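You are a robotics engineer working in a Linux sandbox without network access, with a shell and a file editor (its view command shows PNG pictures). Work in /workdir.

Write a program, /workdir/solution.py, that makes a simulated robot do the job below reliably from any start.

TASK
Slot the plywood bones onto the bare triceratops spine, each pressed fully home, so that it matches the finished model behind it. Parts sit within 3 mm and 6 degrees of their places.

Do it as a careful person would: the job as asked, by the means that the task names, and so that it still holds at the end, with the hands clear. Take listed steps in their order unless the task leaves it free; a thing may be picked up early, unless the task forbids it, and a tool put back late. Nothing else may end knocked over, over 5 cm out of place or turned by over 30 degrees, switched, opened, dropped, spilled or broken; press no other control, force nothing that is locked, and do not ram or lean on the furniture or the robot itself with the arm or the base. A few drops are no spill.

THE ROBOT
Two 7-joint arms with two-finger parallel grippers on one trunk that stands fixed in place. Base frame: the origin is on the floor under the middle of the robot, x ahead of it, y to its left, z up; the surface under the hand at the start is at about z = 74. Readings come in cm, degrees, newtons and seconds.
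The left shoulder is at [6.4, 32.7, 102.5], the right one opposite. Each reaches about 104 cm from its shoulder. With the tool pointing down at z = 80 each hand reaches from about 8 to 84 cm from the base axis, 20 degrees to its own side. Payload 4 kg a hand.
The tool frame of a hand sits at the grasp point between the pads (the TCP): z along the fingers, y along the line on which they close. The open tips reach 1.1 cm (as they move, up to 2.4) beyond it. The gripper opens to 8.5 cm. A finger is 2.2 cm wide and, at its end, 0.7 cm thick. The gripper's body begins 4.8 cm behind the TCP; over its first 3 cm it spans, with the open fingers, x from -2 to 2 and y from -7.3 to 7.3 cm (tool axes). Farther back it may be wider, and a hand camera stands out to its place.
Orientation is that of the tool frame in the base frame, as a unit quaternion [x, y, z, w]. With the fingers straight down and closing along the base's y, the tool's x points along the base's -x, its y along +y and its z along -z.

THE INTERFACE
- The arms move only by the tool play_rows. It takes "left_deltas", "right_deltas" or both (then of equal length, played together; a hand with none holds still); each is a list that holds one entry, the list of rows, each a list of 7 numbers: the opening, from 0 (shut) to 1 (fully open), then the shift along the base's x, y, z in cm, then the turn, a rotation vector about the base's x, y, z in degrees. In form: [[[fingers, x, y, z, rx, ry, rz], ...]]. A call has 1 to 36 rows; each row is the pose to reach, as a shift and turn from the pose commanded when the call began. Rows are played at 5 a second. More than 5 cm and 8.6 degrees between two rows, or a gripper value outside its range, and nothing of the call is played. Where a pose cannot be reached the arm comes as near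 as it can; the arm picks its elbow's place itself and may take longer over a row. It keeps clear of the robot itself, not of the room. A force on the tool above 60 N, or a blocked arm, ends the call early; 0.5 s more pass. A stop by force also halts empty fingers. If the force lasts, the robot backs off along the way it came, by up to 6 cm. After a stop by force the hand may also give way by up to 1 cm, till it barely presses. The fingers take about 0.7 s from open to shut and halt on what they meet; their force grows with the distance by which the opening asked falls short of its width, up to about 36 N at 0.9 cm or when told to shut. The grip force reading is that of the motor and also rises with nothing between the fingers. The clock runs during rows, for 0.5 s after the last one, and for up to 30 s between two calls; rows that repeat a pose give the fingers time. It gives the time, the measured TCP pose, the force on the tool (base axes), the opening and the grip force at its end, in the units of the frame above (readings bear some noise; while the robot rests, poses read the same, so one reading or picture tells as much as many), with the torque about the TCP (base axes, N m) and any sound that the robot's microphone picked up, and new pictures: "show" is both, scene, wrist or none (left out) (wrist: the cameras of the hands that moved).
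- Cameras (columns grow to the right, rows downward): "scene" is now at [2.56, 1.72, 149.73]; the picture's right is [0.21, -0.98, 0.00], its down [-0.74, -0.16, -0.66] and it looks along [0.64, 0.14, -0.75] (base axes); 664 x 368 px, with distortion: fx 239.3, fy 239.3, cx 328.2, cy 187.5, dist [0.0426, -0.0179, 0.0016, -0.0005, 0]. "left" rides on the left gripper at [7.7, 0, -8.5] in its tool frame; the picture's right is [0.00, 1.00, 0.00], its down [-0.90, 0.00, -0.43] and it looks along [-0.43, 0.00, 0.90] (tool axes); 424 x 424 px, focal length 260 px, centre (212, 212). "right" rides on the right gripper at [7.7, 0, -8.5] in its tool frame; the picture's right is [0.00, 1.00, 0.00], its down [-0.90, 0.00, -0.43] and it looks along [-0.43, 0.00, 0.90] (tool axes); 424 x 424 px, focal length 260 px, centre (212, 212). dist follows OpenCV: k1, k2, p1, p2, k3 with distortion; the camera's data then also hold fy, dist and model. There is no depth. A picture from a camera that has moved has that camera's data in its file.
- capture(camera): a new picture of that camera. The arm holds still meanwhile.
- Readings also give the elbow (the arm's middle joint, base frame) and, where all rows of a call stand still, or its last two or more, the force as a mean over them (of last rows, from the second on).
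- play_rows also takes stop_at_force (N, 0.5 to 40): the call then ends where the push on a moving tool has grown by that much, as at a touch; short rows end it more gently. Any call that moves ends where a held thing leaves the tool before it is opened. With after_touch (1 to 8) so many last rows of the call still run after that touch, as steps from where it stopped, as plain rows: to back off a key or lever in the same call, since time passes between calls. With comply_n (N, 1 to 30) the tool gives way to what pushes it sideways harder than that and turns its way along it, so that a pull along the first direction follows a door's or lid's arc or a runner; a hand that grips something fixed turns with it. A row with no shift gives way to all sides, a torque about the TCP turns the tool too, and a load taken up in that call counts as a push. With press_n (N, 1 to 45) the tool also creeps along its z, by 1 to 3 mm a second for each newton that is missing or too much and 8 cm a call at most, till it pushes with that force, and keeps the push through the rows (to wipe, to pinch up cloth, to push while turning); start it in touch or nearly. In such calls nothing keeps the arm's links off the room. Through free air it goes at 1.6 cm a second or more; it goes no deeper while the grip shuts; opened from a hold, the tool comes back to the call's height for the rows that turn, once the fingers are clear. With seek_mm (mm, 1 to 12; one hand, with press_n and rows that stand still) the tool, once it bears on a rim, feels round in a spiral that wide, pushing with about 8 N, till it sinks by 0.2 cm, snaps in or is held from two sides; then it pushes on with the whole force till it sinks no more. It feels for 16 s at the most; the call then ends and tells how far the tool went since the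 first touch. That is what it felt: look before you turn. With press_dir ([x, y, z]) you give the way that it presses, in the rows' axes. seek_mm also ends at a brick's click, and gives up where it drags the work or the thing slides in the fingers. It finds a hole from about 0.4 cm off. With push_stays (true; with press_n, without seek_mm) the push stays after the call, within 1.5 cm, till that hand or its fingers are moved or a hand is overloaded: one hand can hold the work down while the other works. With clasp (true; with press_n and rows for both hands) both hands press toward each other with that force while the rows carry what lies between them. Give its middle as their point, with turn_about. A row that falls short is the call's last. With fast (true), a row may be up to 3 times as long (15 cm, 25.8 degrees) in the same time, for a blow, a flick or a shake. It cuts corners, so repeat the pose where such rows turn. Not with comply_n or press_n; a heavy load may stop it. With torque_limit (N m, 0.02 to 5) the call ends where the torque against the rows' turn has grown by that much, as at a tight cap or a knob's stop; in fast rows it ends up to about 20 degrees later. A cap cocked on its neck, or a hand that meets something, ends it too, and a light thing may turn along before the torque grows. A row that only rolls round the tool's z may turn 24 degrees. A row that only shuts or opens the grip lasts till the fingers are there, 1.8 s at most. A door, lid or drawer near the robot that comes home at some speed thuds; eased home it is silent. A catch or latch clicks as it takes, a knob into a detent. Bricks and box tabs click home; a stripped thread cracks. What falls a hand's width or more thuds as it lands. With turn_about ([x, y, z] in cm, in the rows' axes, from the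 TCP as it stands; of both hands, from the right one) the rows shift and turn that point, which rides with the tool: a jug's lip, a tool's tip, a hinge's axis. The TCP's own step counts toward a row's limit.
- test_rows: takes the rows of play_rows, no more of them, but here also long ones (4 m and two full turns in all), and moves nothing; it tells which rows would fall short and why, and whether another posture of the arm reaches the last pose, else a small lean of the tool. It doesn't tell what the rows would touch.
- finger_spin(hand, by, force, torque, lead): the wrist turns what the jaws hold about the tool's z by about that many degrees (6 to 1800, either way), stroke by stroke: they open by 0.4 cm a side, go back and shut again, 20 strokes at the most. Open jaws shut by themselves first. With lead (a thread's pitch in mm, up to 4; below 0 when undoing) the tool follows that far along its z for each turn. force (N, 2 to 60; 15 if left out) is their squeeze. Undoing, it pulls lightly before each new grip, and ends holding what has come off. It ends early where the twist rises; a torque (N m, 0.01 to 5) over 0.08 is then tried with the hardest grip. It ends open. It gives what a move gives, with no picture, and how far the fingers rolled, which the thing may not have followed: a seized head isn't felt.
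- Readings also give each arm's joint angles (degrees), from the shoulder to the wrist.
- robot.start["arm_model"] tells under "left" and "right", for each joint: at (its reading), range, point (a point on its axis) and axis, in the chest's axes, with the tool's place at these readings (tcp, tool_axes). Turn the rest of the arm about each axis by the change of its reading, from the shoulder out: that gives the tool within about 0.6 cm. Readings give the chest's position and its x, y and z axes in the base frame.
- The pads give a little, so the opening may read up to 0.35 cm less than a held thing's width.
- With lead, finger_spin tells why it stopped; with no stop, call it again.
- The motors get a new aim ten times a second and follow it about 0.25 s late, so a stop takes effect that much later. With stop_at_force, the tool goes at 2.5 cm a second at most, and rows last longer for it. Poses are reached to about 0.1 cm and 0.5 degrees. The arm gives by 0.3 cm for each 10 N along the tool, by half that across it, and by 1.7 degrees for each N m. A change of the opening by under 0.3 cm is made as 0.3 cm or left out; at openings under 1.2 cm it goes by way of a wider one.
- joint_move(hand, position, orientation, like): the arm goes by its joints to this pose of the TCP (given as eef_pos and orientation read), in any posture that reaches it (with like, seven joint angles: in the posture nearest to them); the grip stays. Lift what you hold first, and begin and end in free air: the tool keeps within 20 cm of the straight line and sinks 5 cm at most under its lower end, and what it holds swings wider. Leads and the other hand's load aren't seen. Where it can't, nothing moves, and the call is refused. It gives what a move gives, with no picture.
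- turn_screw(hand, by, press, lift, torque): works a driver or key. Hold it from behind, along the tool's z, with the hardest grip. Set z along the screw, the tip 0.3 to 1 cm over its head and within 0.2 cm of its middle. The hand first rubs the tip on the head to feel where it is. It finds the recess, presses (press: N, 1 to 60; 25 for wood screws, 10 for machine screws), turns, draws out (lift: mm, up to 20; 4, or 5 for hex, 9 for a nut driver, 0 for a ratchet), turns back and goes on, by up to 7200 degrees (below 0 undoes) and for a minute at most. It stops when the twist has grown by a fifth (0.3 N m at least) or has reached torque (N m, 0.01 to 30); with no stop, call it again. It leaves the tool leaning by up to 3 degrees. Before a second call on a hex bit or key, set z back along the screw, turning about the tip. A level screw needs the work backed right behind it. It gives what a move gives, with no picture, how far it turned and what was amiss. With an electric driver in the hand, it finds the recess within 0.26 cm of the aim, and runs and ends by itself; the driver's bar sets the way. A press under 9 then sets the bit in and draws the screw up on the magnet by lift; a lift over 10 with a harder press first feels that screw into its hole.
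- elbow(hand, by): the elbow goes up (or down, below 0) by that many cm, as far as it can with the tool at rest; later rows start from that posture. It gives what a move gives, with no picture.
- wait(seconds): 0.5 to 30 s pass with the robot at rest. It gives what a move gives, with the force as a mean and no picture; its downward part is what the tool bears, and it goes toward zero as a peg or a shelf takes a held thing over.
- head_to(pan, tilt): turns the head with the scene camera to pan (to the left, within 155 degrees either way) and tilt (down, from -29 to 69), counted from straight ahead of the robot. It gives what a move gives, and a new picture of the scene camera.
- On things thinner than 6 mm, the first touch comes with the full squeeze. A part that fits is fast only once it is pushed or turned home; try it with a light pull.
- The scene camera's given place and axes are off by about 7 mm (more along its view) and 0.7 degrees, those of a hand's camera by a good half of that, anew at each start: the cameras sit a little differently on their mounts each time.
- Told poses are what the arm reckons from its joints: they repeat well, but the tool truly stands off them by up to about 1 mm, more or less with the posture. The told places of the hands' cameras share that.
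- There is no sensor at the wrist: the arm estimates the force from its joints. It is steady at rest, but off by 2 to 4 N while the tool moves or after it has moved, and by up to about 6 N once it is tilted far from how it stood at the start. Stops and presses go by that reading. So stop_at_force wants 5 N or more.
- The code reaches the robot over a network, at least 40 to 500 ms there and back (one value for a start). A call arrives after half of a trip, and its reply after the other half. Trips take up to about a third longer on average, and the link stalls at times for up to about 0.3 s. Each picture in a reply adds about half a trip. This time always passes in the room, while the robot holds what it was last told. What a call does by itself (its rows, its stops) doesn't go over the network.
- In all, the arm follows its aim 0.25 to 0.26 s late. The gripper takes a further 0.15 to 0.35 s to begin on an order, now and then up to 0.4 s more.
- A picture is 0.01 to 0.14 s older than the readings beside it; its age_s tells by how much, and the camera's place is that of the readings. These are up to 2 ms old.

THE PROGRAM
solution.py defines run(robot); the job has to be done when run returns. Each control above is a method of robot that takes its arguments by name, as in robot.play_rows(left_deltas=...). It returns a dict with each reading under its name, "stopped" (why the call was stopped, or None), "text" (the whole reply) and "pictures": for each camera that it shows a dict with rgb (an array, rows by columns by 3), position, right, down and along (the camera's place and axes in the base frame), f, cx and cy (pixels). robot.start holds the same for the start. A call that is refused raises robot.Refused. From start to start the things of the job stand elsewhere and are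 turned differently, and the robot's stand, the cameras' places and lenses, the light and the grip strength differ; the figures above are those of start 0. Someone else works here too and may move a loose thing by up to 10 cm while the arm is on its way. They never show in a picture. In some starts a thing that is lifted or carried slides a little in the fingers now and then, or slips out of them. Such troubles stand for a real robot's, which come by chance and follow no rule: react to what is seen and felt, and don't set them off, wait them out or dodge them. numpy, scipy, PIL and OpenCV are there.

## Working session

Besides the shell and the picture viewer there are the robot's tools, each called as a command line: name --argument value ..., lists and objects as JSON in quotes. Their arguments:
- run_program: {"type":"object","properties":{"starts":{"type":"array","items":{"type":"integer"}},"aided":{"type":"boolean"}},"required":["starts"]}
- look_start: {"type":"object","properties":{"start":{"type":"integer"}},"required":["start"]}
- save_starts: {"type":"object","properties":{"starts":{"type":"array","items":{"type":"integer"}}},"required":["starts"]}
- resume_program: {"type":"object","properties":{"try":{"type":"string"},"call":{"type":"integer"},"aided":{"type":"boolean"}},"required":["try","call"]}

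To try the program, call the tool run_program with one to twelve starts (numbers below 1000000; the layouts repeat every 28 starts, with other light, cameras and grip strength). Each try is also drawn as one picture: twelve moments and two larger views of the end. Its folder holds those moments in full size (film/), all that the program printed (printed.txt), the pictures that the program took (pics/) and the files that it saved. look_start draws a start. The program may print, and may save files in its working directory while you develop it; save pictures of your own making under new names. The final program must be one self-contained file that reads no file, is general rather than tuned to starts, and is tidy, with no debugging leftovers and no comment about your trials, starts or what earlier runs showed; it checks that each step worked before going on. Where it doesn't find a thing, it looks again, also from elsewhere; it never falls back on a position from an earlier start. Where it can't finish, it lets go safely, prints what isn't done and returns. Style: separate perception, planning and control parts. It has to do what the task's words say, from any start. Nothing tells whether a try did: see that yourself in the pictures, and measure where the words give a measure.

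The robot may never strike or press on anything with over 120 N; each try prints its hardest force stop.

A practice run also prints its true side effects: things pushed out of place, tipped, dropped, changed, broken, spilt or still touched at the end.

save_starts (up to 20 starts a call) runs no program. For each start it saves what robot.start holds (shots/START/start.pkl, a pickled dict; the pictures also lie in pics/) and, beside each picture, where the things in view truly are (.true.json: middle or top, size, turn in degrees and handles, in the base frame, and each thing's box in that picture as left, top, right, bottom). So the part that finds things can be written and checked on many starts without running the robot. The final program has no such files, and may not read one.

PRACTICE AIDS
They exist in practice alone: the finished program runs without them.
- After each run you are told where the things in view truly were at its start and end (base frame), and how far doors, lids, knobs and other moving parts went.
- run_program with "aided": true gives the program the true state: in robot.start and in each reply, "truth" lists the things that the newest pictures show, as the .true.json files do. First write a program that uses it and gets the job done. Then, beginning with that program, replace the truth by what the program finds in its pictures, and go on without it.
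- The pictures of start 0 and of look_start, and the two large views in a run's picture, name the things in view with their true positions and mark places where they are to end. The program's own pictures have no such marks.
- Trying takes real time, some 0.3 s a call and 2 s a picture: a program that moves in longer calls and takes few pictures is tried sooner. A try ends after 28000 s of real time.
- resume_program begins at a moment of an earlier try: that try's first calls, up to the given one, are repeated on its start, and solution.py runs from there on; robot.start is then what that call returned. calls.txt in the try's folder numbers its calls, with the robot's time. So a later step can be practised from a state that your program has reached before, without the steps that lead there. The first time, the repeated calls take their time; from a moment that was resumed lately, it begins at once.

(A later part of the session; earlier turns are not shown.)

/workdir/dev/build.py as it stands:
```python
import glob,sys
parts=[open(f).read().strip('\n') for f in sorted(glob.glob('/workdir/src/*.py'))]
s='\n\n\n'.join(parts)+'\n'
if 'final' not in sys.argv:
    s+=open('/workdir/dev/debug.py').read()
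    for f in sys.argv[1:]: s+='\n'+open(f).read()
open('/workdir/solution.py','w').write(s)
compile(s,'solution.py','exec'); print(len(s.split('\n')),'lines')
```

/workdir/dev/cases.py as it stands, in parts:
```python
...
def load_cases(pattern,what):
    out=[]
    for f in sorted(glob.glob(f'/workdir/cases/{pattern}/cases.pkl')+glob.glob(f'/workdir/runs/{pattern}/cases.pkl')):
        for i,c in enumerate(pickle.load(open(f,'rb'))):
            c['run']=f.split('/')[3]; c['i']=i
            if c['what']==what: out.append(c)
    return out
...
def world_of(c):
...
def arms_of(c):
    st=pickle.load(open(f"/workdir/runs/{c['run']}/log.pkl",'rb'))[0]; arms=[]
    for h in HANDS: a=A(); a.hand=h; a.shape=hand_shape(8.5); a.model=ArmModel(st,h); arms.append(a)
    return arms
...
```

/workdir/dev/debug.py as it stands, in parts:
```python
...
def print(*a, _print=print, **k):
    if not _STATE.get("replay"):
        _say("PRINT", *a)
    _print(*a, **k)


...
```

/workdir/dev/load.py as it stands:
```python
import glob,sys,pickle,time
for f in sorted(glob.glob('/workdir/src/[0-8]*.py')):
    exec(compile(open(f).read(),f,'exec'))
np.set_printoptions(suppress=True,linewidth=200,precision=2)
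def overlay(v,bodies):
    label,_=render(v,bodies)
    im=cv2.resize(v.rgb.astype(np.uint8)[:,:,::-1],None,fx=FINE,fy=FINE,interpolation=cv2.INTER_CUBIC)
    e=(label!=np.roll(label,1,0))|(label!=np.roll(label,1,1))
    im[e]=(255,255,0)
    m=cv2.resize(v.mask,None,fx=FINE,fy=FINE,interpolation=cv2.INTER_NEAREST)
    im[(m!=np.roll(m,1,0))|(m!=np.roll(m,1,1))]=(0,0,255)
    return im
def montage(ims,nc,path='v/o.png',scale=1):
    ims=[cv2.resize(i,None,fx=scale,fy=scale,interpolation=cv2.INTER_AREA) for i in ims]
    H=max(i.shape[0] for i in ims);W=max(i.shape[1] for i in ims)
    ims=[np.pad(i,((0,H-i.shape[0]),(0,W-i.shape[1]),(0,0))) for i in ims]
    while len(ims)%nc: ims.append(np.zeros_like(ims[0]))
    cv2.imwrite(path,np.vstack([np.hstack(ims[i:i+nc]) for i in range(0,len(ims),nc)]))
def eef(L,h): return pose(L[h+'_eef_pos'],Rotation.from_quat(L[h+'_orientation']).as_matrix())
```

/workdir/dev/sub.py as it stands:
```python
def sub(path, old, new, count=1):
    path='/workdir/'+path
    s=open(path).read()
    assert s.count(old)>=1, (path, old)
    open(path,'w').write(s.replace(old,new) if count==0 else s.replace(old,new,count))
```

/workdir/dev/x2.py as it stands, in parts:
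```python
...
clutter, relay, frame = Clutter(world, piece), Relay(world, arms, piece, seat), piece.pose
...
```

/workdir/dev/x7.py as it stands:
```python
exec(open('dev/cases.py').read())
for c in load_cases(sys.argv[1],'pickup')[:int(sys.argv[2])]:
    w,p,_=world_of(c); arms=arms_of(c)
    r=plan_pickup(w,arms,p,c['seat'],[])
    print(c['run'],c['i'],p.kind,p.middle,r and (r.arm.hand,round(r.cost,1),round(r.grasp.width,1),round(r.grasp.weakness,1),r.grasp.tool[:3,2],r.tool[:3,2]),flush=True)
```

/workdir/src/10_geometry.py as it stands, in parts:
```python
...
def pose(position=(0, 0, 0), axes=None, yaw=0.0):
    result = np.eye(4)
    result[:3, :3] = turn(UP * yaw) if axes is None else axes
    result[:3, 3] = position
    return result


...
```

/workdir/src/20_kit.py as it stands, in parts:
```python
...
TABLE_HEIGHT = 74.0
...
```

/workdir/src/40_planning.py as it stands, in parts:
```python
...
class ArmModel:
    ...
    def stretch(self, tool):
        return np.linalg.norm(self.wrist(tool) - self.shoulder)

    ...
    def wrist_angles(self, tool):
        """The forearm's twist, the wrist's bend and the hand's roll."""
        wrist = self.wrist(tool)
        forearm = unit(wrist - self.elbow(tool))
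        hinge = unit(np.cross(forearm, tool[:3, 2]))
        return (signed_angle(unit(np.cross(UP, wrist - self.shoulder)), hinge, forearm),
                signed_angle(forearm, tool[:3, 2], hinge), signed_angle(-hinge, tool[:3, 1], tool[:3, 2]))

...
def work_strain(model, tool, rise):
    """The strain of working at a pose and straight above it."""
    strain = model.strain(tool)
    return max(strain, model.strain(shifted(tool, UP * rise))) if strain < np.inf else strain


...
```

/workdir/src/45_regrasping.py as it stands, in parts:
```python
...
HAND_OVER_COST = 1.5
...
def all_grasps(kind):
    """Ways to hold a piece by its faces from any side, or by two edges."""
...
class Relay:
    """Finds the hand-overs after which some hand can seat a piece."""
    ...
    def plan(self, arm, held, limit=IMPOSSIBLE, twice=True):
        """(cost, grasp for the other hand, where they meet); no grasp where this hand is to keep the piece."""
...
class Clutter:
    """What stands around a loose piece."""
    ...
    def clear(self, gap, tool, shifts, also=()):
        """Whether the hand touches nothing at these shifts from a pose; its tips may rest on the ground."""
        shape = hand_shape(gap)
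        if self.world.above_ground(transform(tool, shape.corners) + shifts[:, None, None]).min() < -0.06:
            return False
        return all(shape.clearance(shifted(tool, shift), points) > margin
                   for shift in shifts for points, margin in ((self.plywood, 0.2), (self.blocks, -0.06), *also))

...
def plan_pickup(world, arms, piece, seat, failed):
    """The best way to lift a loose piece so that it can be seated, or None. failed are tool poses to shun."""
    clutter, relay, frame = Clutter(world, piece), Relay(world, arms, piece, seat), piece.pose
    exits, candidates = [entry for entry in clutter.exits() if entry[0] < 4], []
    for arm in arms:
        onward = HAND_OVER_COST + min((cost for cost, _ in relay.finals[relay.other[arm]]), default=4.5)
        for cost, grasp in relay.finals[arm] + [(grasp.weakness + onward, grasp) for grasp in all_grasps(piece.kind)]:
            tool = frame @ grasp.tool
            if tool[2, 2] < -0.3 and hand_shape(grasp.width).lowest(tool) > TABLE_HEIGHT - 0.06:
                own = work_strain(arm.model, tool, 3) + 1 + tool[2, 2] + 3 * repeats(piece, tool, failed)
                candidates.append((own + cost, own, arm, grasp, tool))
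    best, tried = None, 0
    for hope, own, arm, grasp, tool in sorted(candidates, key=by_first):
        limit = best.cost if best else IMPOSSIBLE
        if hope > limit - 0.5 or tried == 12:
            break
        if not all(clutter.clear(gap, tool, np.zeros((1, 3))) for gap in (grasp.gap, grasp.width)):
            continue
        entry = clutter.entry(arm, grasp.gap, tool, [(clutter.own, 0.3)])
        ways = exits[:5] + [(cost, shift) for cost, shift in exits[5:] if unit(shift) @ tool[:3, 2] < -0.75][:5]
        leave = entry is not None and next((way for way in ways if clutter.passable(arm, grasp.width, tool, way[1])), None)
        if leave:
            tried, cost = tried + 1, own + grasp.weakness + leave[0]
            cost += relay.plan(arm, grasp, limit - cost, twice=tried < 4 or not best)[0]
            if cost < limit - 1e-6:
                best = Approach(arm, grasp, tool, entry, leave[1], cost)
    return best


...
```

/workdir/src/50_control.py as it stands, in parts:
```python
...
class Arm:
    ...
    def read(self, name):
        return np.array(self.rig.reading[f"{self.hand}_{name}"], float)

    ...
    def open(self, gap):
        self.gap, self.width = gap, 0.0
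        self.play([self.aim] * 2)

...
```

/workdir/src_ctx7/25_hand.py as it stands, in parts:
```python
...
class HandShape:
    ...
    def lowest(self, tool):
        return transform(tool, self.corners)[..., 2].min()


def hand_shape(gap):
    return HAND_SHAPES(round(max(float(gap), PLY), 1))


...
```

```bash
cd /workdir && export OMP_NUM_THREADS=1 OPENBLAS_NUM_THREADS=1 && grep -n "LIMIT_MARGINS" src/*.py && cat > dev/x10.py <<'E'
exec(open('dev/cases.py').read())
c=[c for c in load_cases('013_start82','pickup') if c['i']==7][0]
w,p,_=world_of(c); arms=arms_of(c); cl=Clutter(w,p); rel=Relay(w,arms,p,c['seat'])
print('finals',{a.hand:[round(x,1) for x,_ in rel.finals[a][:5]] for a in arms})
for a in arms:
  for g in all_grasps(p.kind):
    t=p.pose@g.tool
    if g.weakness<1.3 and t[2,2]<-0.9 and hand_shape(g.width).lowest(t)>TABLE_HEIGHT-0.06 and all(cl.clear(gap,t,np.zeros((1,3))) for gap in (g.gap,g.width)):
        s=work_strain(a.model,t,3)
        print(a.hand,round(g.width,1),round(g.weakness,1),round(s,1),np.round(a.model.wrist_angles(t)),round(a.model.stretch(t)-a.model.reach,1), s<np.inf and round(rel.plan(a,g)[0],1))
E
timeout 400 python3 dev/x10.py | head -40
```

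```text
src/40_planning.py:14:LIMIT_MARGINS = np.array([0.18, 0.06, 0.04, 0.08, 0.1, 0.03])
src/40_planning.py:83:        return float(np.sum(excess.clip(0) ** 2 + 3 * (1 + (excess - 1) / LIMIT_MARGINS).clip(0) ** 2))
finals {'left': [np.float64(0.3), np.float64(0.3), np.float64(0.5), np.float64(0.5), np.float64(0.5)], 'right': [np.float64(4.3), np.float64(4.3), np.float64(4.3), np.float64(4.3), np.float64(4.9)]}
left 6.6 1.1 0.0 [ 2. 47. 49.] -16.2 3.7
left 6.0 1.2 0.0 [ 2. 46. 39.] -17.0 3.7
left 6.2 0.9 0.0 [ 2. 47. 38.] -16.6 3.6
left 6.3 0.7 0.0 [ 2. 47. 38.] -16.1 3.6
left 6.4 0.8 0.0 [ 2. 48. 38.] -15.7 3.6
left 6.5 1.1 0.0 [ 2. 49. 38.] -15.3 3.5
left 5.7 1.1 0.0 [ 2. 45. 29.] -17.7 3.7
left 5.9 0.9 0.0 [ 2. 46. 29.] -17.3 3.9
left 6.0 0.6 0.0 [ 2. 46. 28.] -16.8 3.5
left 6.1 0.5 0.0 [ 2. 47. 28.] -16.4 3.9
left 6.1 1.3 0.0 [ 2. 47. 28.] -16.3 3.9
left 6.1 0.6 0.0 [ 2. 48. 28.] -15.9 4.2
left 6.2 0.6 0.0 [ 2. 48. 28.] -15.5 4.2
left 6.1 0.6 0.0 [ 2. 49. 28.] -15.0 3.6
left 6.1 0.6 0.0 [ 2. 50. 27.] -14.6 3.6
left 6.0 0.7 0.0 [ 1. 50. 27.] -14.1 3.6
left 5.9 0.9 0.0 [ 1. 51. 27.] -13.6 3.6
left 5.8 1.0 0.0 [ 1. 52. 27.] -13.2 3.6
left 5.7 1.1 0.0 [ 1. 53. 27.] -12.7 3.7
left 5.8 0.7 0.0 [ 2. 46. 18.] -17.4 3.9
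left 5.9 0.5 0.0 [ 2. 46. 18.] -16.9 3.9
left 5.9 1.3 0.0 [ 2. 47. 18.] -16.9 3.9
left 5.9 0.2 0.0 [ 2. 47. 18.] -16.5 4.4
left 5.9 1.0 0.0 [ 2. 47. 18.] -16.5 4.4
left 5.9 0.3 0.0 [ 2. 48. 18.] -16.0 4.2
left 5.9 1.1 0.0 [ 2. 48. 18.] -16.0 4.2
left 5.9 0.3 0.0 [ 2. 48. 18.] -15.5 4.2
left 5.9 1.1 0.0 [ 2. 49. 18.] -15.5 4.2
left 5.9 0.4 0.0 [ 2. 49. 18.] -15.1 4.2
left 5.9 1.2 0.0 [ 2. 49. 18.] -15.0 4.2
left 5.9 0.4 0.0 [ 2. 50. 18.] -14.6 4.2
left 5.9 1.2 0.0 [ 1. 50. 18.] -14.6 4.2
left 5.9 0.6 0.0 [ 1. 51. 17.] -14.1 3.6
left 5.8 0.7 0.0 [ 1. 51. 17.] -13.6 3.7
left 5.8 0.9 0.0 [ 1. 52. 17.] -13.2 3.7
left 5.6 1.3 0.0 [ 1. 53. 17.] -12.7 3.7
left 6.0 0.6 0.0 [ 2. 46.  8.] -16.9 3.7
left 6.1 0.5 0.0 [ 2. 47.  8.] -16.4 4.1
left 6.1 1.3 0.0 [ 2. 47.  8.] -16.4 4.1Exception ignored on flushing sys.stdout:
BrokenPipeError: [Errno 32] Broken pipe
```

```bash
cd /workdir && export OMP_NUM_THREADS=1 OPENBLAS_NUM_THREADS=1 && python3 - <<'E'
exec(open('dev/sub.py').read())
sub('src/45_regrasping.py','''        onward = HAND_OVER_COST + min((cost for cost, _ in relay.finals[relay.other[arm]]), default=4.5)
''','''        onward = min(passes * HAND_OVER_COST + min((cost for cost, _ in relay.finals[last]), default=4.5)
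                     for passes, last in ((1, relay.other[arm]), (2.2, arm)))
''')
E
(timeout 550 python3 dev/x7.py '013_start8[2345]' 30 > /tmp/a.txt 2>&1 &  timeout 550 python3 dev/x7.py '014_*' 40 > /tmp/b.txt 2>&1; wait); cat /tmp/a.txt /tmp/b.txt | sed 's/np.float64//g; s/array//g' | cut -c1-170
```

```text
013_start82 1 foreleg [59.68 -8.94 77.01] ('right', (2.3), (1.7), (0.7), ([ 0., -1., -0.]), ([ 0.05,  0.01, -1.  ]))
013_start82 7 long rib [61.57 20.87 74.49] ('left', (4.7), (5.9), (0.2), ([ 0., -1., -0.]), ([ 0.01,  0.02, -1.  ]))
013_start82 9 long rib [ 45.07 -45.68  78.11] None
013_start82 11 long rib [ 46.51 -40.61  74.24] ('right', (2.9), (5.9), (1.0), ([ 0., -1., -0.]), ([ 0.01, -0.01, -1.  ]))
013_start82 13 short rib [37.22 38.06 75.79] ('left', (2.2), 0.6, 0, ([-0.98,  0.  ,  0.17]), ([-0.28,  0.13, -0.95]))
013_start82 15 frill [55.13 17.75 76.97] ('left', (1.6), 0.6, 0, ([-0.98,  0.  , -0.17]), ([ 0.03, -0.06, -1.  ]))
013_start83 1 hip bone [78.36 37.07 75.5 ] ('left', (5.0), (7.2), (0.8), ([-0.25, -0.87,  0.43]), ([ 0.11, -0.2 , -0.97]))
013_start83 3 shoulder bone [74.63 34.55 76.13] ('left', (5.1), (2.0), (0.6), ([-0.26, -0.97, -0.  ]), ([ 0.16, -0.22, -0.96]))
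013_start83 5 middle rib [67.95 58.96 74.36] ('left', (2.0), (5.3), (0.2), ([ 0., -1., -0.]), ([ 0.02,  0.02, -1.  ]))
013_start84 1 foreleg [52.21 -3.76 74.25] ('left', (2.3), (1.7), (0.7), ([0., 1., 0.]), ([ 0.,  0., -1.]))
013_start84 3 frill [58.66 29.57 78.8 ] ('left', (0.1), 0.6, 0.0, ([ 0.,  0., -1.]), ([-0.01,  0.01, -1.  ]))
013_start85 2 shoulder bone [65.05 18.38 74.39] ('left', (3.0), (2.0), (0.6), ([-0., -1., -0.]), ([ 0.01,  0.01, -1.  ]))
013_start85 4 foreleg [ 55.4  -32.19  74.3 ] ('right', (3.0), (3.7), (0.3), ([0., 1., 0.]), ([ 0.  , -0.01, -1.  ]))
013_start85 6 middle rib [37.05 43.81 74.43] ('left', (3.1), (5.3), (0.3), ([-0., -1.,  0.]), ([ 0.  ,  0.01, -1.  ]))
013_start85 8 middle rib [35.49 43.82 74.46] ('left', (3.7), (5.3), (0.3), ([-0., -1.,  0.]), ([ 0.01,  0.01, -1.  ]))
013_start85 10 middle rib [35.77 43.35 74.5 ] ('left', (3.6), (5.3), (0.3), ([-0., -1.,  0.]), ([ 0.01,  0.01, -1.  ]))
013_start85 12 middle rib [33.55 45.36 74.46] ('left', (4.4), (5.6), (2.2), ([ 0.09, -0.97, -0.24]), ([-0.14, -0.21, -0.97]))
013_start85 14 middle rib [35.73 43.71 74.48] ('left', (3.7), (5.3), (0.3), ([-0., -1.,  0.]), ([ 0.01,  0.01, -1.  ]))
013_start85 16 middle rib [34.77 43.46 74.47] ('left', (4.4), (5.6), (2.2), ([ 0.09, -0.97, -0.24]), ([-0.11, -0.22, -0.97]))
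013_start85 18 middle rib [42.73 47.37 74.44] ('left', (2.1), (5.3), (0.2), ([-0., -1.,  0.]), ([ 0.02,  0.01, -1.  ]))
014_start76 1 hind leg [ 75.24 -10.4   74.28] ('right', (3.7), (2.9), (1.5), ([0., 1., 0.]), ([ 0.03, -0.  , -1.  ]))
014_start76 3 foreleg [ 80.97 -30.22  75.37] ('right', (2.4), (1.6), (0.7), ([-0.  ,  0.87,  0.5 ]), ([ 0.27, -0.13, -0.95]))
014_start76 5 long rib [67.38 20.7  74.21] ('left', (2.9), (5.9), (1.0), ([-0., -1.,  0.]), ([ 0.03, -0.  , -1.  ]))
014_start76 8 short rib [45.26 14.71 76.77] ('right', (0.4), 0.6, 0.0, ([ 0.,  0., -1.]), ([-0., -0., -1.]))
014_start86 1 hind leg [79.32 -8.85 74.18] ('right', (6.1), (2.0), (3.5), ([-0.  ,  0.97,  0.26]), ([ 0.14,  0.22, -0.97]))
014_start86 3 foreleg [ 73.01 -30.07  75.19] ('right', (2.7), (1.6), (0.6), ([-0.  ,  0.97,  0.26]), ([ 0.08,  0.01, -1.  ]))
014_start87 1 foreleg [ 55.09 -19.07  75.62] ('left', (2.8), 0.6, (0.0), ([-0.87,  0.  , -0.5 ]), ([ 0.01, -0.21, -0.98]))
014_start87 3 long rib [63.53 25.44 80.06] ('left', (0.2), 0.6, 0.0, ([ 0.,  0., -1.]), ([-0., -0., -1.]))
014_start87 5 short rib [50.59 28.46 74.35] ('left', (2.2), (4.5), (0.2), ([ 0., -1., -0.]), ([ 0.01,  0.  , -1.  ]))
014_start88 1 long rib [83.51 24.31 74.31] ('left', (6.7), (4.3), (2.1), ([ 0.26, -0.97,  0.  ]), ([ 0.25, -0.09, -0.96]))
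014_start88 4 short rib [65.49 36.27 76.52] ('left', (1.4), 0.6, 0.0, ([ 0.26,  0.  , -0.97]), ([ 0.2 ,  0.26, -0.94]))
014_start89 1 shoulder bone [51.72 30.31 74.21] ('left', (3.7), (3.1), (1.8), ([-0., -1., -0.]), ([ 0.  ,  0.01, -1.  ]))
014_start89 3 hind leg [54.63  4.77 75.9 ] ('right', (3.7), (4.6), (0.1), ([ 0., -1.,  0.]), ([ 0.14,  0.31, -0.94]))
014_start90 1 hind leg [ 64.2  -23.7   80.49] ('right', (3.7), 0.6, (0.2), ([-0.64,  0.  , -0.77]), ([-0.14,  0.75, -0.65]))
014_start90 3 middle rib [74.49 47.47 74.34] ('left', (2.1), (5.3), (0.2), ([ 0., -1., -0.]), ([ 0.02,  0.01, -1.  ]))
014_start91 1 foreleg [67.12 -7.43 77.1 ] ('left', (3.6), (2.6), (0.7), ([ 0.04,  0.97, -0.25]), ([ 0.16, -0.21, -0.96]))
014_start92 1 shoulder bone [62.18 24.78 76.08] ('left', (3.3), (2.0), (1.4), ([ 0., -1.,  0.]), ([ 0.07, -0.02, -1.  ]))
014_start92 3 hind leg [ 70.32 -22.63  76.07] ('right', (4.4), (4.7), (0.7), ([0., 1., 0.]), ([ 0.02,  0.01, -1.  ]))
014_start92 6 long rib [69.71 28.63 75.34] ('left', (1.7), (5.9), (0.1), ([-0.  , -0.97,  0.26]), ([ 0.04,  0.01, -1.  ]))
014_start92 9 short rib [52.66 33.57 75.09] ('right', (3.1), (4.6), (1.1), ([-0., -1., -0.]), ([ 0.34,  0.29, -0.9 ]))
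014_start93 1 hip bone [65.01 28.16 75.4 ] ('left', (3.8), (2.0), (0.6), ([-0.26, -0.97, -0.  ]), ([-0.36, -0.33, -0.87]))
014_start93 3 foreleg [ 69.29 -29.91  77.18] ('right', (3.6), 0.6, 0, ([-0.87,  0.  , -0.5 ]), ([ 0.03, -0.08, -1.  ]))
014_start93 5 short rib [48.65 34.16 75.45] ('left', (2.2), (4.5), (0.2), ([-0.  , -0.87,  0.5 ]), ([-0.14, -0.02, -0.99]))
014_start94 1 middle rib [68.99  0.01 86.36] ('right', (3.5), (5.6), (0.3), ([ 0.17, -0.87, -0.47]), ([ 0.23,  0.46, -0.86]))
014_start95 1 shoulder bone [39.7  18.56 74.38] ('right', (3.0), (2.0), (0.6), ([ 0., -1.,  0.]), ([ 0.01,  0.01, -1.  ]))
014_start95 3 shoulder bone [40.19 18.74 74.23] ('right', (2.8), (2.0), (0.6), ([-0., -1., -0.]), ([ 0.01,  0.01, -1.  ]))
014_start95 5 hind leg [ 55.63 -32.01  76.29] ('right', (5.2), 0.6, 0, ([ 0.98,  0.  , -0.17]), ([ 0.03,  0.13, -0.99]))
014_start95 9 foreleg [64.09 -1.01 78.42] None
014_start95 11 foreleg [63.27 -1.6  78.44] ('right', (2.1), 0.6, (0.4), ([-0.98,  0.  ,  0.17]), ([ 0.02,  0.45, -0.89]))
014_start95 13 short rib [65.31 57.09 74.37] ('left', (2.5), (4.5), (0.2), ([ 0., -1., -0.]), ([ 0.03,  0.02, -1.  ]))
```

```bash
cd /workdir && python3 dev/build.py final && wc -l solution.py && ls src dev && ls
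```

```text
2678 lines
2677 solution.py
dev:
base.py
base2.py
build.py
cases.py
d1.py
d2.py
d3.py
debug.py
drops.py
ex1.py
ex2.py
ex3.py
ex4.py
g1.py
g2.py
g3.py
g4.py
g5.py
g6.py
g7.py
known.pkl
known0.pkl
lay.py
load.py
loose0.py
mont.py
reach.py
replay.py
s1.py
s2.py
show.py
sub.py
t1.py
t10.py
t2.py
t3.pkl
t3.py
t4.py
t5.py
t6.py
t7.py
t8.py
t9.py
truth.py
u1.py
u2.py
v1.py
v2.py
v3.py
v4.py
v5.py
v6.py
v7.py
v8.py
v9.py
vis0.py
w1.py
w2.py
w3.py
w4.py
w5.py
w6.py
w7.py
w8.py
w9.py
x1.py
x10.py
x2.py
x3.py
x4.py
x5.py
x6.py
x7.py
x8.py
x9.py

src:
00_head.py
10_geometry.py
20_kit.py
25_hand.py
30_perception.py
35_estimation.py
36_strays.py
40_planning.py
45_regrasping.py
50_control.py
60_job.py
cases
dev
pics
runs
shots
solution.py
src
src_ctx4
src_ctx5
src_ctx6
src_ctx7
start0
v
```

run_program --starts '[100,101,102,103,104,105,106,107,108,109,110,111]' --aided false

```text
start 100: the program ran to its end; ended at 658 s after 247 calls; force stops 0; side effects: none; picture: runs/015_start100/film.png
truly, at the start (base frame, cm): dinosaur spine middle [59.7, -12.2, 80.8], turned 156.0 degrees; middle rib middle [70.0, 19.0, 78.1], turned 159.0 degrees; long rib middle [74.3, 18.1, 78.9], turned 159.0 degrees; short rib middle [65.9, 20.5, 77.4], turned 159.0 degrees; brown hip bone middle [71.0, 9.2, 77.3], turned 159.0 degrees; green hind leg middle [60.6, -33.4, 79.6], turned -72.0 degrees; green hind leg middle [63.0, -41.0, 79.6], turned -72.0 degrees; yellow shoulder bone middle [66.9, 10.7, 77.3], turned 159.0 degrees; blue foreleg middle [55.8, -34.9, 79.3], turned -72.0 degrees; blue foreleg middle [58.2, -42.5, 79.3], turned -72.0 degrees; orange frill middle [62.6, 11.8, 77.7], turned 159.0 degrees; bone holder middle [68.3, 14.5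, 74.9], turned -111.0 degrees; leg holder middle [59.4, -37.9, 74.9], turned -72.0 degrees
truly, at the end (base frame, cm): dinosaur spine middle [59.7, -12.2, 80.8], turned 156.0 degrees; middle rib middle [63.0, -13.7, 85.4], turned 156.0 degrees; long rib middle [60.4, -12.5, 84.6], turned -24.0 degrees; short rib middle [57.9, -11.4, 85.8], turned -24.0 degrees; brown hip bone middle [65.5, -14.8, 86.1], turned 156.0 degrees; green hind leg middle [64.8, -18.4, 81.8], turned 156.0 degrees; green hind leg middle [67.7, -12.0, 81.8], turned 156.0 degrees; yellow shoulder bone middle [55.3, -10.2, 85.6], turned 156.0 degrees; blue foreleg middle [53.0, -13.0, 81.4], turned 156.0 degrees; blue foreleg middle [55.9, -6.6, 81.4], turned 156.0 degrees; orange frill middle [52.2, -8.8, 86.1], turned 156.0 degrees; leg holder middle [59.3, -38.0, 74.9], turned -72.0 degrees

start 101: the program ran to its end; ended at 614 s after 248 calls; force stops 0; side effects: none; picture: runs/015_start101/film.png
truly, at the start (base frame, cm): dinosaur spine middle [51.6, -4.2, 80.8], turned -26.0 degrees; middle rib middle [54.2, 37.0, 78.1], turned -170.0 degrees; long rib middle [58.4, 38.5, 78.9], turned -170.0 degrees; short rib middle [49.8, 36.2, 77.4], turned -170.0 degrees; brown hip bone middle [60.1, 29.1, 77.3], turned -170.0 degrees; green hind leg middle [56.3, -32.3, 79.6], turned -120.0 degrees; green hind leg middle [52.2, -39.2, 79.6], turned -120.0 degrees; yellow shoulder bone middle [55.7, 28.4, 77.3], turned -170.0 degrees; blue foreleg middle [52.0, -29.8, 79.3], turned -120.0 degrees; blue foreleg middle [47.9, -36.7, 79.3], turned -120.0 degrees; orange frill middle [51.5, 27.1, 77.7], turned -170.0 degrees; bone holder middle [55.0, 32.3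, 74.9], turned -80.0 degrees; leg holder middle [52.1, -34.5, 74.9], turned -120.0 degrees
truly, at the end (base frame, cm): dinosaur spine middle [51.7, -4.2, 80.8], turned -26.0 degrees; middle rib middle [48.5, -2.7, 85.4], turned 154.0 degrees; long rib middle [51.0, -3.9, 84.6], turned 155.0 degrees; short rib middle [53.5, -5.1, 85.8], turned 154.0 degrees; brown hip bone middle [45.9, -1.5, 86.1], turned 154.0 degrees; green hind leg middle [43.6, -4.3, 81.8], turned -26.0 degrees; green hind leg middle [46.7, 2.1, 81.8], turned -26.0 degrees; yellow shoulder bone middle [56.0, -6.3, 85.6], turned 155.0 degrees; blue foreleg middle [55.4, -9.9, 81.4], turned -25.0 degrees; blue foreleg middle [58.4, -3.6, 81.4], turned -25.0 degrees; orange frill middle [59.1, -7.8, 86.1], turned 155.0 degrees; leg holder middle [52.1, -34.5, 74.9], turned -120.0 degrees; bone holder middle [55.1, 32.3, 74.9], turned -80.0 degrees

start 102: the program ran to its end; ended at 597 s after 244 calls; force stops 0; side effects: none; picture: runs/015_start102/film.png
truly, at the start (base frame, cm): dinosaur spine middle [57.2, -15.2, 80.8], turned -155.0 degrees; middle rib middle [60.2, 17.8, 78.1], turned -153.0 degrees; long rib middle [63.8, 20.5, 78.9], turned -153.0 degrees; short rib middle [56.3, 15.8, 77.4], turned -153.0 degrees; brown hip bone middle [68.2, 12.0, 77.3], turned -153.0 degrees; green hind leg middle [64.7, -37.5, 79.6], turned -117.0 degrees; green hind leg middle [61.0, -44.6, 79.6], turned -117.0 degrees; yellow shoulder bone middle [64.3, 10.0, 77.3], turned -153.0 degrees; blue foreleg middle [60.2, -35.2, 79.3], turned -117.0 degrees; blue foreleg middle [56.6, -42.3, 79.3], turned -117.0 degrees; orange frill middle [60.6, 7.5, 77.7], turned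 -153.0 degrees; leg holder middle [60.6, -39.8, 74.9], turned -117.0 degrees; bone holder middle [62.4, 13.6, 74.9], turned -63.0 degrees; finished model middle [91.1, -9.8, 90.6], turned -116.0 degrees
truly, at the end (base frame, cm): dinosaur spine middle [57.2, -15.2, 80.8], turned -155.0 degrees; middle rib middle [60.4, -13.7, 85.4], turned -155.0 degrees; long rib middle [57.8, -14.9, 84.6], turned -155.0 degrees; short rib middle [55.3, -16.1, 85.8], turned -155.0 degrees; brown hip bone middle [62.9, -12.5, 86.1], turned -155.0 degrees; green hind leg middle [62.2, -9.0, 81.8], turned -155.0 degrees; green hind leg middle [65.2, -15.3, 81.8], turned -155.0 degrees; yellow shoulder bone middle [52.8, -17.2, 85.6], turned -155.0 degrees; blue foreleg middle [50.4, -14.5, 81.4], turned -155.0 degrees; blue foreleg middle [53.4, -20.8, 81.4], turned -155.0 degrees; orange frill middle [49.7, -18.7, 86.1], turned -155.0 degrees; leg holder middle [60.4, -39.8, 74.9], turned -118.0 degrees

start 103: the program ran to its end; ended at 763 s after 306 calls; force stops 0; side effects: none; picture: runs/015_start103/film.png
truly, at the start (base frame, cm): dinosaur spine middle [68.0, -2.4, 80.8], turned -128.0 degrees; middle rib middle [69.8, 36.4, 78.1], turned 162.0 degrees; long rib middle [74.2, 35.7, 78.9], turned 162.0 degrees; short rib middle [65.6, 37.7, 77.4], turned 162.0 degrees; brown hip bone middle [71.3, 26.7, 77.3], turned 162.0 degrees; green hind leg middle [59.4, -26.7, 79.6], turned -91.0 degrees; green hind leg middle [59.3, -34.7, 79.6], turned -91.0 degrees; yellow shoulder bone middle [67.1, 28.0, 77.3], turned 162.0 degrees; blue foreleg middle [54.4, -26.6, 79.3], turned -91.0 degrees; blue foreleg middle [54.3, -34.6, 79.3],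 turned -91.0 degrees; orange frill middle [62.8, 28.9, 77.7], turned 162.0 degrees; bone holder middle [68.4, 31.8, 74.9], turned -108.0 degrees; leg holder middle [56.8, -30.6, 74.9], turned -91.0 degrees
truly, at the end (base frame, cm): dinosaur spine middle [68.0, -2.4, 80.8], turned -127.0 degrees; middle rib middle [70.2, 0.4, 85.4], turned 52.0 degrees; long rib middle [68.5, -1.8, 84.6], turned 52.0 degrees; short rib middle [66.7, -4.0, 85.8], turned 53.0 degrees; brown hip bone middle [71.9, 2.6, 86.1], turned 53.0 degrees; green hind leg middle [75.2, 1.2, 81.8], turned -128.0 degrees; green hind leg middle [69.6, 5.4, 81.8], turned -127.0 degrees; yellow shoulder bone middle [65.0, -6.3, 85.6], turned 53.0 degrees; blue foreleg middle [61.7, -4.9, 81.4], turned -127.0 degrees; blue foreleg middle [67.3, -9.2, 81.4], turned -127.0 degrees; orange frill middle [63.0, -9.0, 86.1], turned 53.0 degrees; leg holder middle [56.9, -30.6, 74.9], turned -91.0 degrees
foreleg: the piece slipped out of the right hand

start 104: the program ran to its end; ended at 731 s after 291 calls; force stops 0; side effects: none; picture: runs/015_start104/film.png
truly, at the start (base frame, cm): dinosaur spine middle [65.3, 0.3, 80.8], turned -102.0 degrees; middle rib middle [60.4, 37.3, 78.1], turned 154.0 degrees; long rib middle [64.7, 36.0, 78.9], turned 154.0 degrees; short rib middle [56.4, 39.2, 77.4], turned 154.0 degrees; brown hip bone middle [60.5, 27.4, 77.3], turned 154.0 degrees; green hind leg middle [76.2, -30.7, 79.6], turned -108.0 degrees; green hind leg middle [73.7, -38.3, 79.6], turned -108.0 degrees; yellow shoulder bone middle [56.6, 29.3, 77.3], turned 154.0 degrees; blue foreleg middle [71.5, -29.1, 79.3], turned -108.0 degrees; blue foreleg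 middle [68.9, -36.7, 79.3], turned -108.0 degrees; orange frill middle [52.4, 30.8, 77.7], turned 154.0 degrees; leg holder middle [72.6, -33.7, 74.9], turned -108.0 degrees; bone holder middle [58.3, 32.9, 74.9], turned -116.0 degrees
truly, at the end (base frame, cm): dinosaur spine middle [65.3, 0.3, 80.8], turned -102.0 degrees; middle rib middle [66.0, 3.8, 85.4], turned 78.0 degrees; long rib middle [65.4, 1.1, 84.6], turned 78.0 degrees; short rib middle [64.8, -1.7, 85.8], turned 78.0 degrees; brown hip bone middle [66.6, 6.5, 86.1], turned 78.0 degrees; green hind leg middle [63.4, 8.1, 81.8], turned -103.0 degrees; green hind leg middle [70.2, 6.6, 81.8], turned -103.0 degrees; yellow shoulder bone middle [64.2, -4.4, 85.6], turned 78.0 degrees; blue foreleg middle [60.6, -4.6, 81.4], turned -102.0 degrees; blue foreleg middle [67.4, -6.1, 81.4], turned -102.0 degrees; orange frill middle [63.5, -7.7, 86.1], turned 78.0 degrees; bone holder middle [58.3, 33.0, 74.9], turned -116.0 degrees
hind leg: the piece slipped out of the right hand
hind leg: the other hand could not take it over

start 105: the program ran to its end; ended at 641 s after 274 calls; force stops 0; side effects: none; picture: runs/015_start105/film.png
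truly, at the start (base frame, cm): dinosaur spine middle [62.6, -4.7, 80.8], turned 99.0 degrees; middle rib middle [72.2, 29.7, 78.1], turned 180.0 degrees; long rib middle [76.6, 30.4, 78.9], turned 180.0 degrees; short rib middle [67.8, 29.7, 77.4], turned 180.0 degrees; brown hip bone middle [76.5, 20.9, 77.3], turned 180.0 degrees; green hind leg middle [66.7, -30.8, 79.6], turned -114.0 degrees; green hind leg middle [63.4, -38.1, 79.6], turned -114.0 degrees; yellow shoulder bone middle [72.1, 20.9, 77.3], turned 180.0 degrees; blue foreleg middle [62.1, -28.7, 79.3], turned -114.0 degrees; blue foreleg middle [58.9, -36.1, 79.3], turned -114.0 degrees; orange frill middle [67.7, 20.4, 77.7], turned 180.0 degrees; leg holder middle [62.8, -33.4, 74.9], turned -114.0 degrees
truly, at the end (base frame, cm): dinosaur spine middle [62.6, -4.7, 80.8], turned 99.0 degrees; middle rib middle [63.2, -8.2, 85.4], turned -81.0 degrees; long rib middle [62.7, -5.4, 84.6], turned -80.0 degrees; short rib middle [62.3, -2.7, 85.8], turned -81.0 degrees; brown hip bone middle [63.6, -11.0, 86.1], turned -81.0 degrees; green hind leg middle [67.2, -11.3, 81.8], turned 99.0 degrees; green hind leg middle [60.3, -12.4, 81.8], turned 99.0 degrees; yellow shoulder bone middle [61.9, 0.1, 85.6], turned -81.0 degrees; blue foreleg middle [65.2, 1.6, 81.4], turned 99.0 degrees; blue foreleg middle [58.3, 0.5, 81.4], turned 99.0 degrees; orange frill middle [61.3, 3.5, 86.1], turned -81.0 degrees; leg holder middle [62.7, -33.4, 74.9], turned -114.0 degrees
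shoulder bone: the grasp does not suit its seat

start 106: the program ran to its end; ended at 682 s after 266 calls; force stops 0; side effects: none; picture: runs/015_start106/film.png
truly, at the start (base frame, cm): dinosaur spine middle [51.9, 10.3, 80.8], turned -123.0 degrees; middle rib middle [53.1, 45.7, 78.1], turned 155.0 degrees; long rib middle [57.3, 44.5, 78.9], turned 155.0 degrees; short rib middle [49.1, 47.6, 77.4], turned 155.0 degrees; brown hip bone middle [53.3, 35.9, 77.3], turned 155.0 degrees; green hind leg middle [60.4, -21.9, 79.6], turned -124.0 degrees; green hind leg middle [55.9, -28.5, 79.6], turned -124.0 degrees; yellow shoulder bone middle [49.3, 37.8, 77.3], turned 155.0 degrees; blue foreleg middle [56.3, -19.0, 79.3], turned -124.0 degrees; blue foreleg middle [51.8, -25.7, 79.3], turned -124.0 degrees; orange frill middle [45.1, 39.2, 77.7], turned 155.0 degrees; bone holder middle [51.0, 41.4, 74.9], turned -115.0 degrees; leg holder middle [56.1, -23.7, 74.9], turned -124.0 degrees
truly, at the end (base frame, cm): dinosaur spine middle [51.9, 10.3, 80.8], turned -123.0 degrees; middle rib middle [53.8, 13.3, 85.4], turned 57.0 degrees; long rib middle [52.3, 10.9, 84.6], turned 57.0 degrees; short rib middle [50.8, 8.6, 85.8], turned 57.0 degrees; brown hip bone middle [55.3, 15.6, 86.1], turned 57.0 degrees; green hind leg middle [52.8, 18.2, 81.8], turned -123.0 degrees; green hind leg middle [58.7, 14.5, 81.8], turned -123.0 degrees; yellow shoulder bone middle [49.3, 6.2, 85.6], turned 57.0 degrees; blue foreleg middle [45.8, 7.3, 81.4], turned -123.0 degrees; blue foreleg middle [51.7, 3.5, 81.4], turned -123.0 degrees; orange frill middle [47.4, 3.3, 86.1], turned 57.0 degrees; bone holder middle [51.1, 41.4,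 74.9], turned -115.0 degrees
frill: the piece slipped out of the left hand

start 107: the program ran to its end; ended at 877 s after 363 calls; force stops 0; side effects: none; picture: runs/015_start107/film.png
truly, at the start (base frame, cm): dinosaur spine middle [69.1, 0.8, 80.8], turned 82.0 degrees; middle rib middle [74.9, 39.6, 78.1], turned 149.0 degrees; long rib middle [79.0, 37.9, 78.9], turned 149.0 degrees; short rib middle [71.1, 41.9, 77.4], turned 149.0 degrees; brown hip bone middle [74.1, 29.8, 77.3], turned 149.0 degrees; green hind leg middle [74.8, -28.3, 79.6], turned -111.0 degrees; green hind leg middle [71.9, -35.8, 79.6], turned -111.0 degrees; yellow shoulder bone middle [70.3, 32.1, 77.3], turned 149.0 degrees; blue foreleg middle [70.2, -26.5, 79.3], turned -111.0 degrees; blue foreleg middle [67.2, -33.9, 79.3], turned -111.0 degrees; orange frill middle [66.3, 33.9, 77.7], turned 149.0 degrees
truly, at the end (base frame, cm): dinosaur spine middle [65.3, -0.9, 80.8], turned 63.0 degrees; middle rib middle [63.7, -4.0, 85.4], turned 63.0 degrees; long rib middle [65.0, -1.5, 84.6], turned 63.0 degrees; short rib middle [66.3, 1.0, 85.8], turned 63.0 degrees; brown hip bone middle [62.4, -6.5, 86.1], turned 63.0 degrees; green hind leg middle [65.2, -8.9, 81.8], turned 63.0 degrees; green hind leg middle [58.9, -5.7, 81.8], turned 63.0 degrees; yellow shoulder bone middle [67.6, 3.5, 85.6], turned 63.0 degrees; blue foreleg middle [71.1, 2.7, 81.4], turned 63.0 degrees; blue foreleg middle [64.9, 5.9, 81.4], turned 63.0 degrees; orange frill middle [69.1, 6.5, 86.1], turned 63.0 degrees
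foreleg: the grasp does not suit its seat
foreleg: the grasp does not suit its seat
foreleg: the grasp does not suit its seat

start 108: the program ran to its end; ended at 607 s after 256 calls; force stops 0; side effects: none; picture: runs/015_start108/film.png
truly, at the start (base frame, cm): dinosaur spine middle [61.1, -3.7, 80.8], turned 143.0 degrees; middle rib middle [52.5, 28.3, 78.1], turned -147.0 degrees; long rib middle [55.8, 31.3, 78.9], turned -147.0 degrees; short rib middle [48.8, 25.9, 77.4], turned -147.0 degrees; brown hip bone middle [61.0, 23.2, 77.3], turned -147.0 degrees; green hind leg middle [59.1, -29.2, 79.6], turned -114.0 degrees; green hind leg middle [55.9, -36.4, 79.6], turned -114.0 degrees; yellow shoulder bone middle [57.3, 20.9, 77.3], turned -147.0 degrees; blue foreleg middle [54.6, -27.1, 79.3], turned -114.0 degrees; blue foreleg middle [51.3, -34.4, 79.3], turned -114.0 degrees; orange frill middle [53.8, 18.1, 77.7], turned -147.0 degrees; bone holder middle [55.1, 24.3, 74.9], turned -57.0 degrees; leg holder middle [55.2, -31.7, 74.9], turned -114.0 degrees
truly, at the end (base frame, cm): dinosaur spine middle [58.1, -1.7, 80.8], turned 143.0 degrees; middle rib middle [60.9, -3.8, 85.4], turned 143.0 degrees; long rib middle [58.7, -2.1, 84.6], turned 143.0 degrees; short rib middle [56.4, -0.4, 85.8], turned 143.0 degrees; brown hip bone middle [63.1, -5.5, 86.1], turned 143.0 degrees; green hind leg middle [65.9, -3.2, 81.8], turned 143.0 degrees; green hind leg middle [61.7, -8.8, 81.8], turned 143.0 degrees; yellow shoulder bone middle [54.2, 1.3, 85.6], turned 143.0 degrees; blue foreleg middle [55.6, 4.6, 81.4], turned 143.0 degrees; blue foreleg middle [51.3, -1.0, 81.4], turned 143.0 degrees; orange frill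 middle [51.5, 3.3, 86.1], turned 143.0 degrees; leg holder middle [55.2, -31.7, 74.9], turned -115.0 degrees

start 109: the program ran to its end; ended at 739 s after 272 calls; force stops 0; side effects: none; picture: runs/015_start109/film.png
truly, at the start (base frame, cm): dinosaur spine middle [48.3, -6.2, 80.8], turned 174.0 degrees; middle rib middle [57.1, 23.1, 78.1], turned -161.0 degrees; long rib middle [61.0, 25.2, 78.9], turned -161.0 degrees; short rib middle [52.9, 21.7, 77.4], turned -161.0 degrees; brown hip bone middle [64.1, 16.2, 77.3], turned -161.0 degrees; green hind leg middle [56.7, -32.4, 79.6], turned -90.0 degrees; green hind leg middle [56.8, -40.4, 79.6], turned -90.0 degrees; yellow shoulder bone middle [59.9, 14.7, 77.3], turned -161.0 degrees; blue foreleg middle [51.7, -32.4, 79.3], turned -90.0 degrees; blue foreleg middle [51.8, -40.4, 79.3], turned -90.0 degrees; orange frill middle [55.9, 12.9, 77.7], turned -161.0 degrees; leg holder middle [54.3, -36.4, 74.9], turned -90.0 degrees; bone holder middle [58.6, 18.5, 74.9], turned -71.0 degrees
truly, at the end (base frame, cm): dinosaur spine middle [48.3, -6.2, 80.8], turned 174.0 degrees; middle rib middle [51.9, -6.5, 85.4], turned 174.0 degrees; long rib middle [49.1, -6.2, 84.6], turned 174.0 degrees; short rib middle [46.3, -6.0, 85.8], turned 174.0 degrees; brown hip bone middle [54.6, -6.8, 86.1], turned 174.0 degrees; green hind leg middle [55.1, -10.4, 81.8], turned 174.0 degrees; green hind leg middle [55.8, -3.4, 81.8], turned 175.0 degrees; yellow shoulder bone middle [43.5, -5.7, 85.6], turned 174.0 degrees; blue foreleg middle [42.2, -9.0, 81.4], turned 174.0 degrees; blue foreleg middle [42.9, -2.1, 81.4], turned 174.0 degrees; orange frill middle [40.1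, -5.3, 86.1], turned 174.0 degrees; leg holder middle [54.2, -36.4, 74.9], turned -89.0 degrees
hind leg: there is no view of its place
hind leg: there is no view of its place
hind leg: there is no view of its place
hind leg: there is no view of its place
hind leg: there is no view of its place
hind leg: there is no view of its place
hind leg: there is no view of its place
hind leg: there is no view of its place
hind leg: there is no view of its place

start 110: the program ran to its end; ended at 837 s after 346 calls; force stops 0; side effects: none; picture: runs/015_start110/film.png
truly, at the start (base frame, cm): dinosaur spine middle [69.4, 3.7, 80.8], turned -153.0 degrees; middle rib middle [50.3, 35.9, 78.1], turned -143.0 degrees; long rib middle [53.4, 39.1, 78.9], turned -143.0 degrees; short rib middle [46.8, 33.2, 77.4], turned -143.0 degrees; brown hip bone middle [59.1, 31.4, 77.3], turned -143.0 degrees; green hind leg middle [63.6, -22.5, 79.6], turned -59.0 degrees; green hind leg middle [67.7, -29.3, 79.6], turned -59.0 degrees; yellow shoulder bone middle [55.6, 28.8, 77.3], turned -143.0 degrees; blue foreleg middle [59.3, -25.0, 79.3], turned -59.0 degrees; blue foreleg middle [63.4, -31.9, 79.3], turned -59.0 degrees; orange frill middle [52.4, 25.8, 77.7], turned -143.0 degrees; bone holder middle [53.2, 32.0, 74.9], turned -53.0 degrees; leg holder middle [63.5, -27.2, 74.9], turned -59.0 degrees
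truly, at the end (base frame, cm): dinosaur spine middle [65.6, 1.7, 80.8], turned -152.0 degrees; middle rib middle [68.8, 3.4, 85.4], turned -152.0 degrees; long rib middle [66.3, 2.1, 84.6], turned -152.0 degrees; short rib middle [63.8, 0.7, 85.8], turned -152.0 degrees; brown hip bone middle [71.3, 4.6, 86.1], turned -152.0 degrees; green hind leg middle [73.6, 1.9, 81.8], turned -152.0 degrees; green hind leg middle [70.4, 8.1, 81.8], turned -152.0 degrees; yellow shoulder bone middle [61.3, -0.5, 85.6], turned -152.0 degrees; blue foreleg middle [62.1, -4.1, 81.4], turned -153.0 degrees; blue foreleg middle [58.9, 2.1, 81.4], turned -152.0 degrees; orange frill middle [58.3, -2.1, 86.1], turned -152.0 degrees; bone holder middle [53.2, 32.0, 74.9], turned -53.0 degrees
hind leg: the grasp does not suit its seat
short rib: the grasp does not suit its seat

start 111: the program ran to its end; ended at 605 s after 251 calls; force stops 0; side effects: none; picture: runs/015_start111/film.png
truly, at the start (base frame, cm): dinosaur spine middle [68.5, 3.4, 80.8], turned 35.0 degrees; middle rib middle [67.1, 42.8, 78.1], turned -152.0 degrees; long rib middle [70.7, 45.5, 78.9], turned -152.0 degrees; short rib middle [63.2, 40.7, 77.4], turned -152.0 degrees; brown hip bone middle [75.1, 37.1, 77.3], turned -152.0 degrees; green hind leg middle [68.5, -25.9, 79.6], turned -93.0 degrees; green hind leg middle [68.1, -33.9, 79.6], turned -93.0 degrees; yellow shoulder bone middle [71.2, 35.0, 77.3], turned -152.0 degrees; blue foreleg middle [63.5, -25.7, 79.3], turned -93.0 degrees; blue foreleg middle [63.1, -33.7, 79.3], turned -93.0 degrees; orange frill middle [67.6, 32.5, 77.7], turned -152.0 degrees; bone holder middle [69.4, 38.6, 74.9], turned -62.0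 degrees; leg holder middle [65.8, -29.8, 74.9], turned -93.0 degrees
truly, at the end (base frame, cm): dinosaur spine middle [65.5, -2.0, 80.8], turned 37.0 degrees; middle rib middle [62.7, -4.2, 85.4], turned -143.0 degrees; long rib middle [64.9, -2.5, 84.6], turned -143.0 degrees; short rib middle [67.2, -0.8, 85.8], turned -143.0 degrees; brown hip bone middle [60.4, -5.9, 86.1], turned -143.0 degrees; green hind leg middle [61.9, -9.2, 81.8], turned 37.0 degrees; green hind leg middle [57.6, -3.6, 81.8], turned 38.0 degrees; yellow shoulder bone middle [69.4, 0.9, 85.6], turned -143.0 degrees; blue foreleg middle [72.2, -1.3, 81.4], turned 37.0 degrees; blue foreleg middle [68.0, 4.2, 81.4], turned 37.0 degrees; orange frill middle [72.1, 2.9, 86.1], turned -143.0 degrees
```

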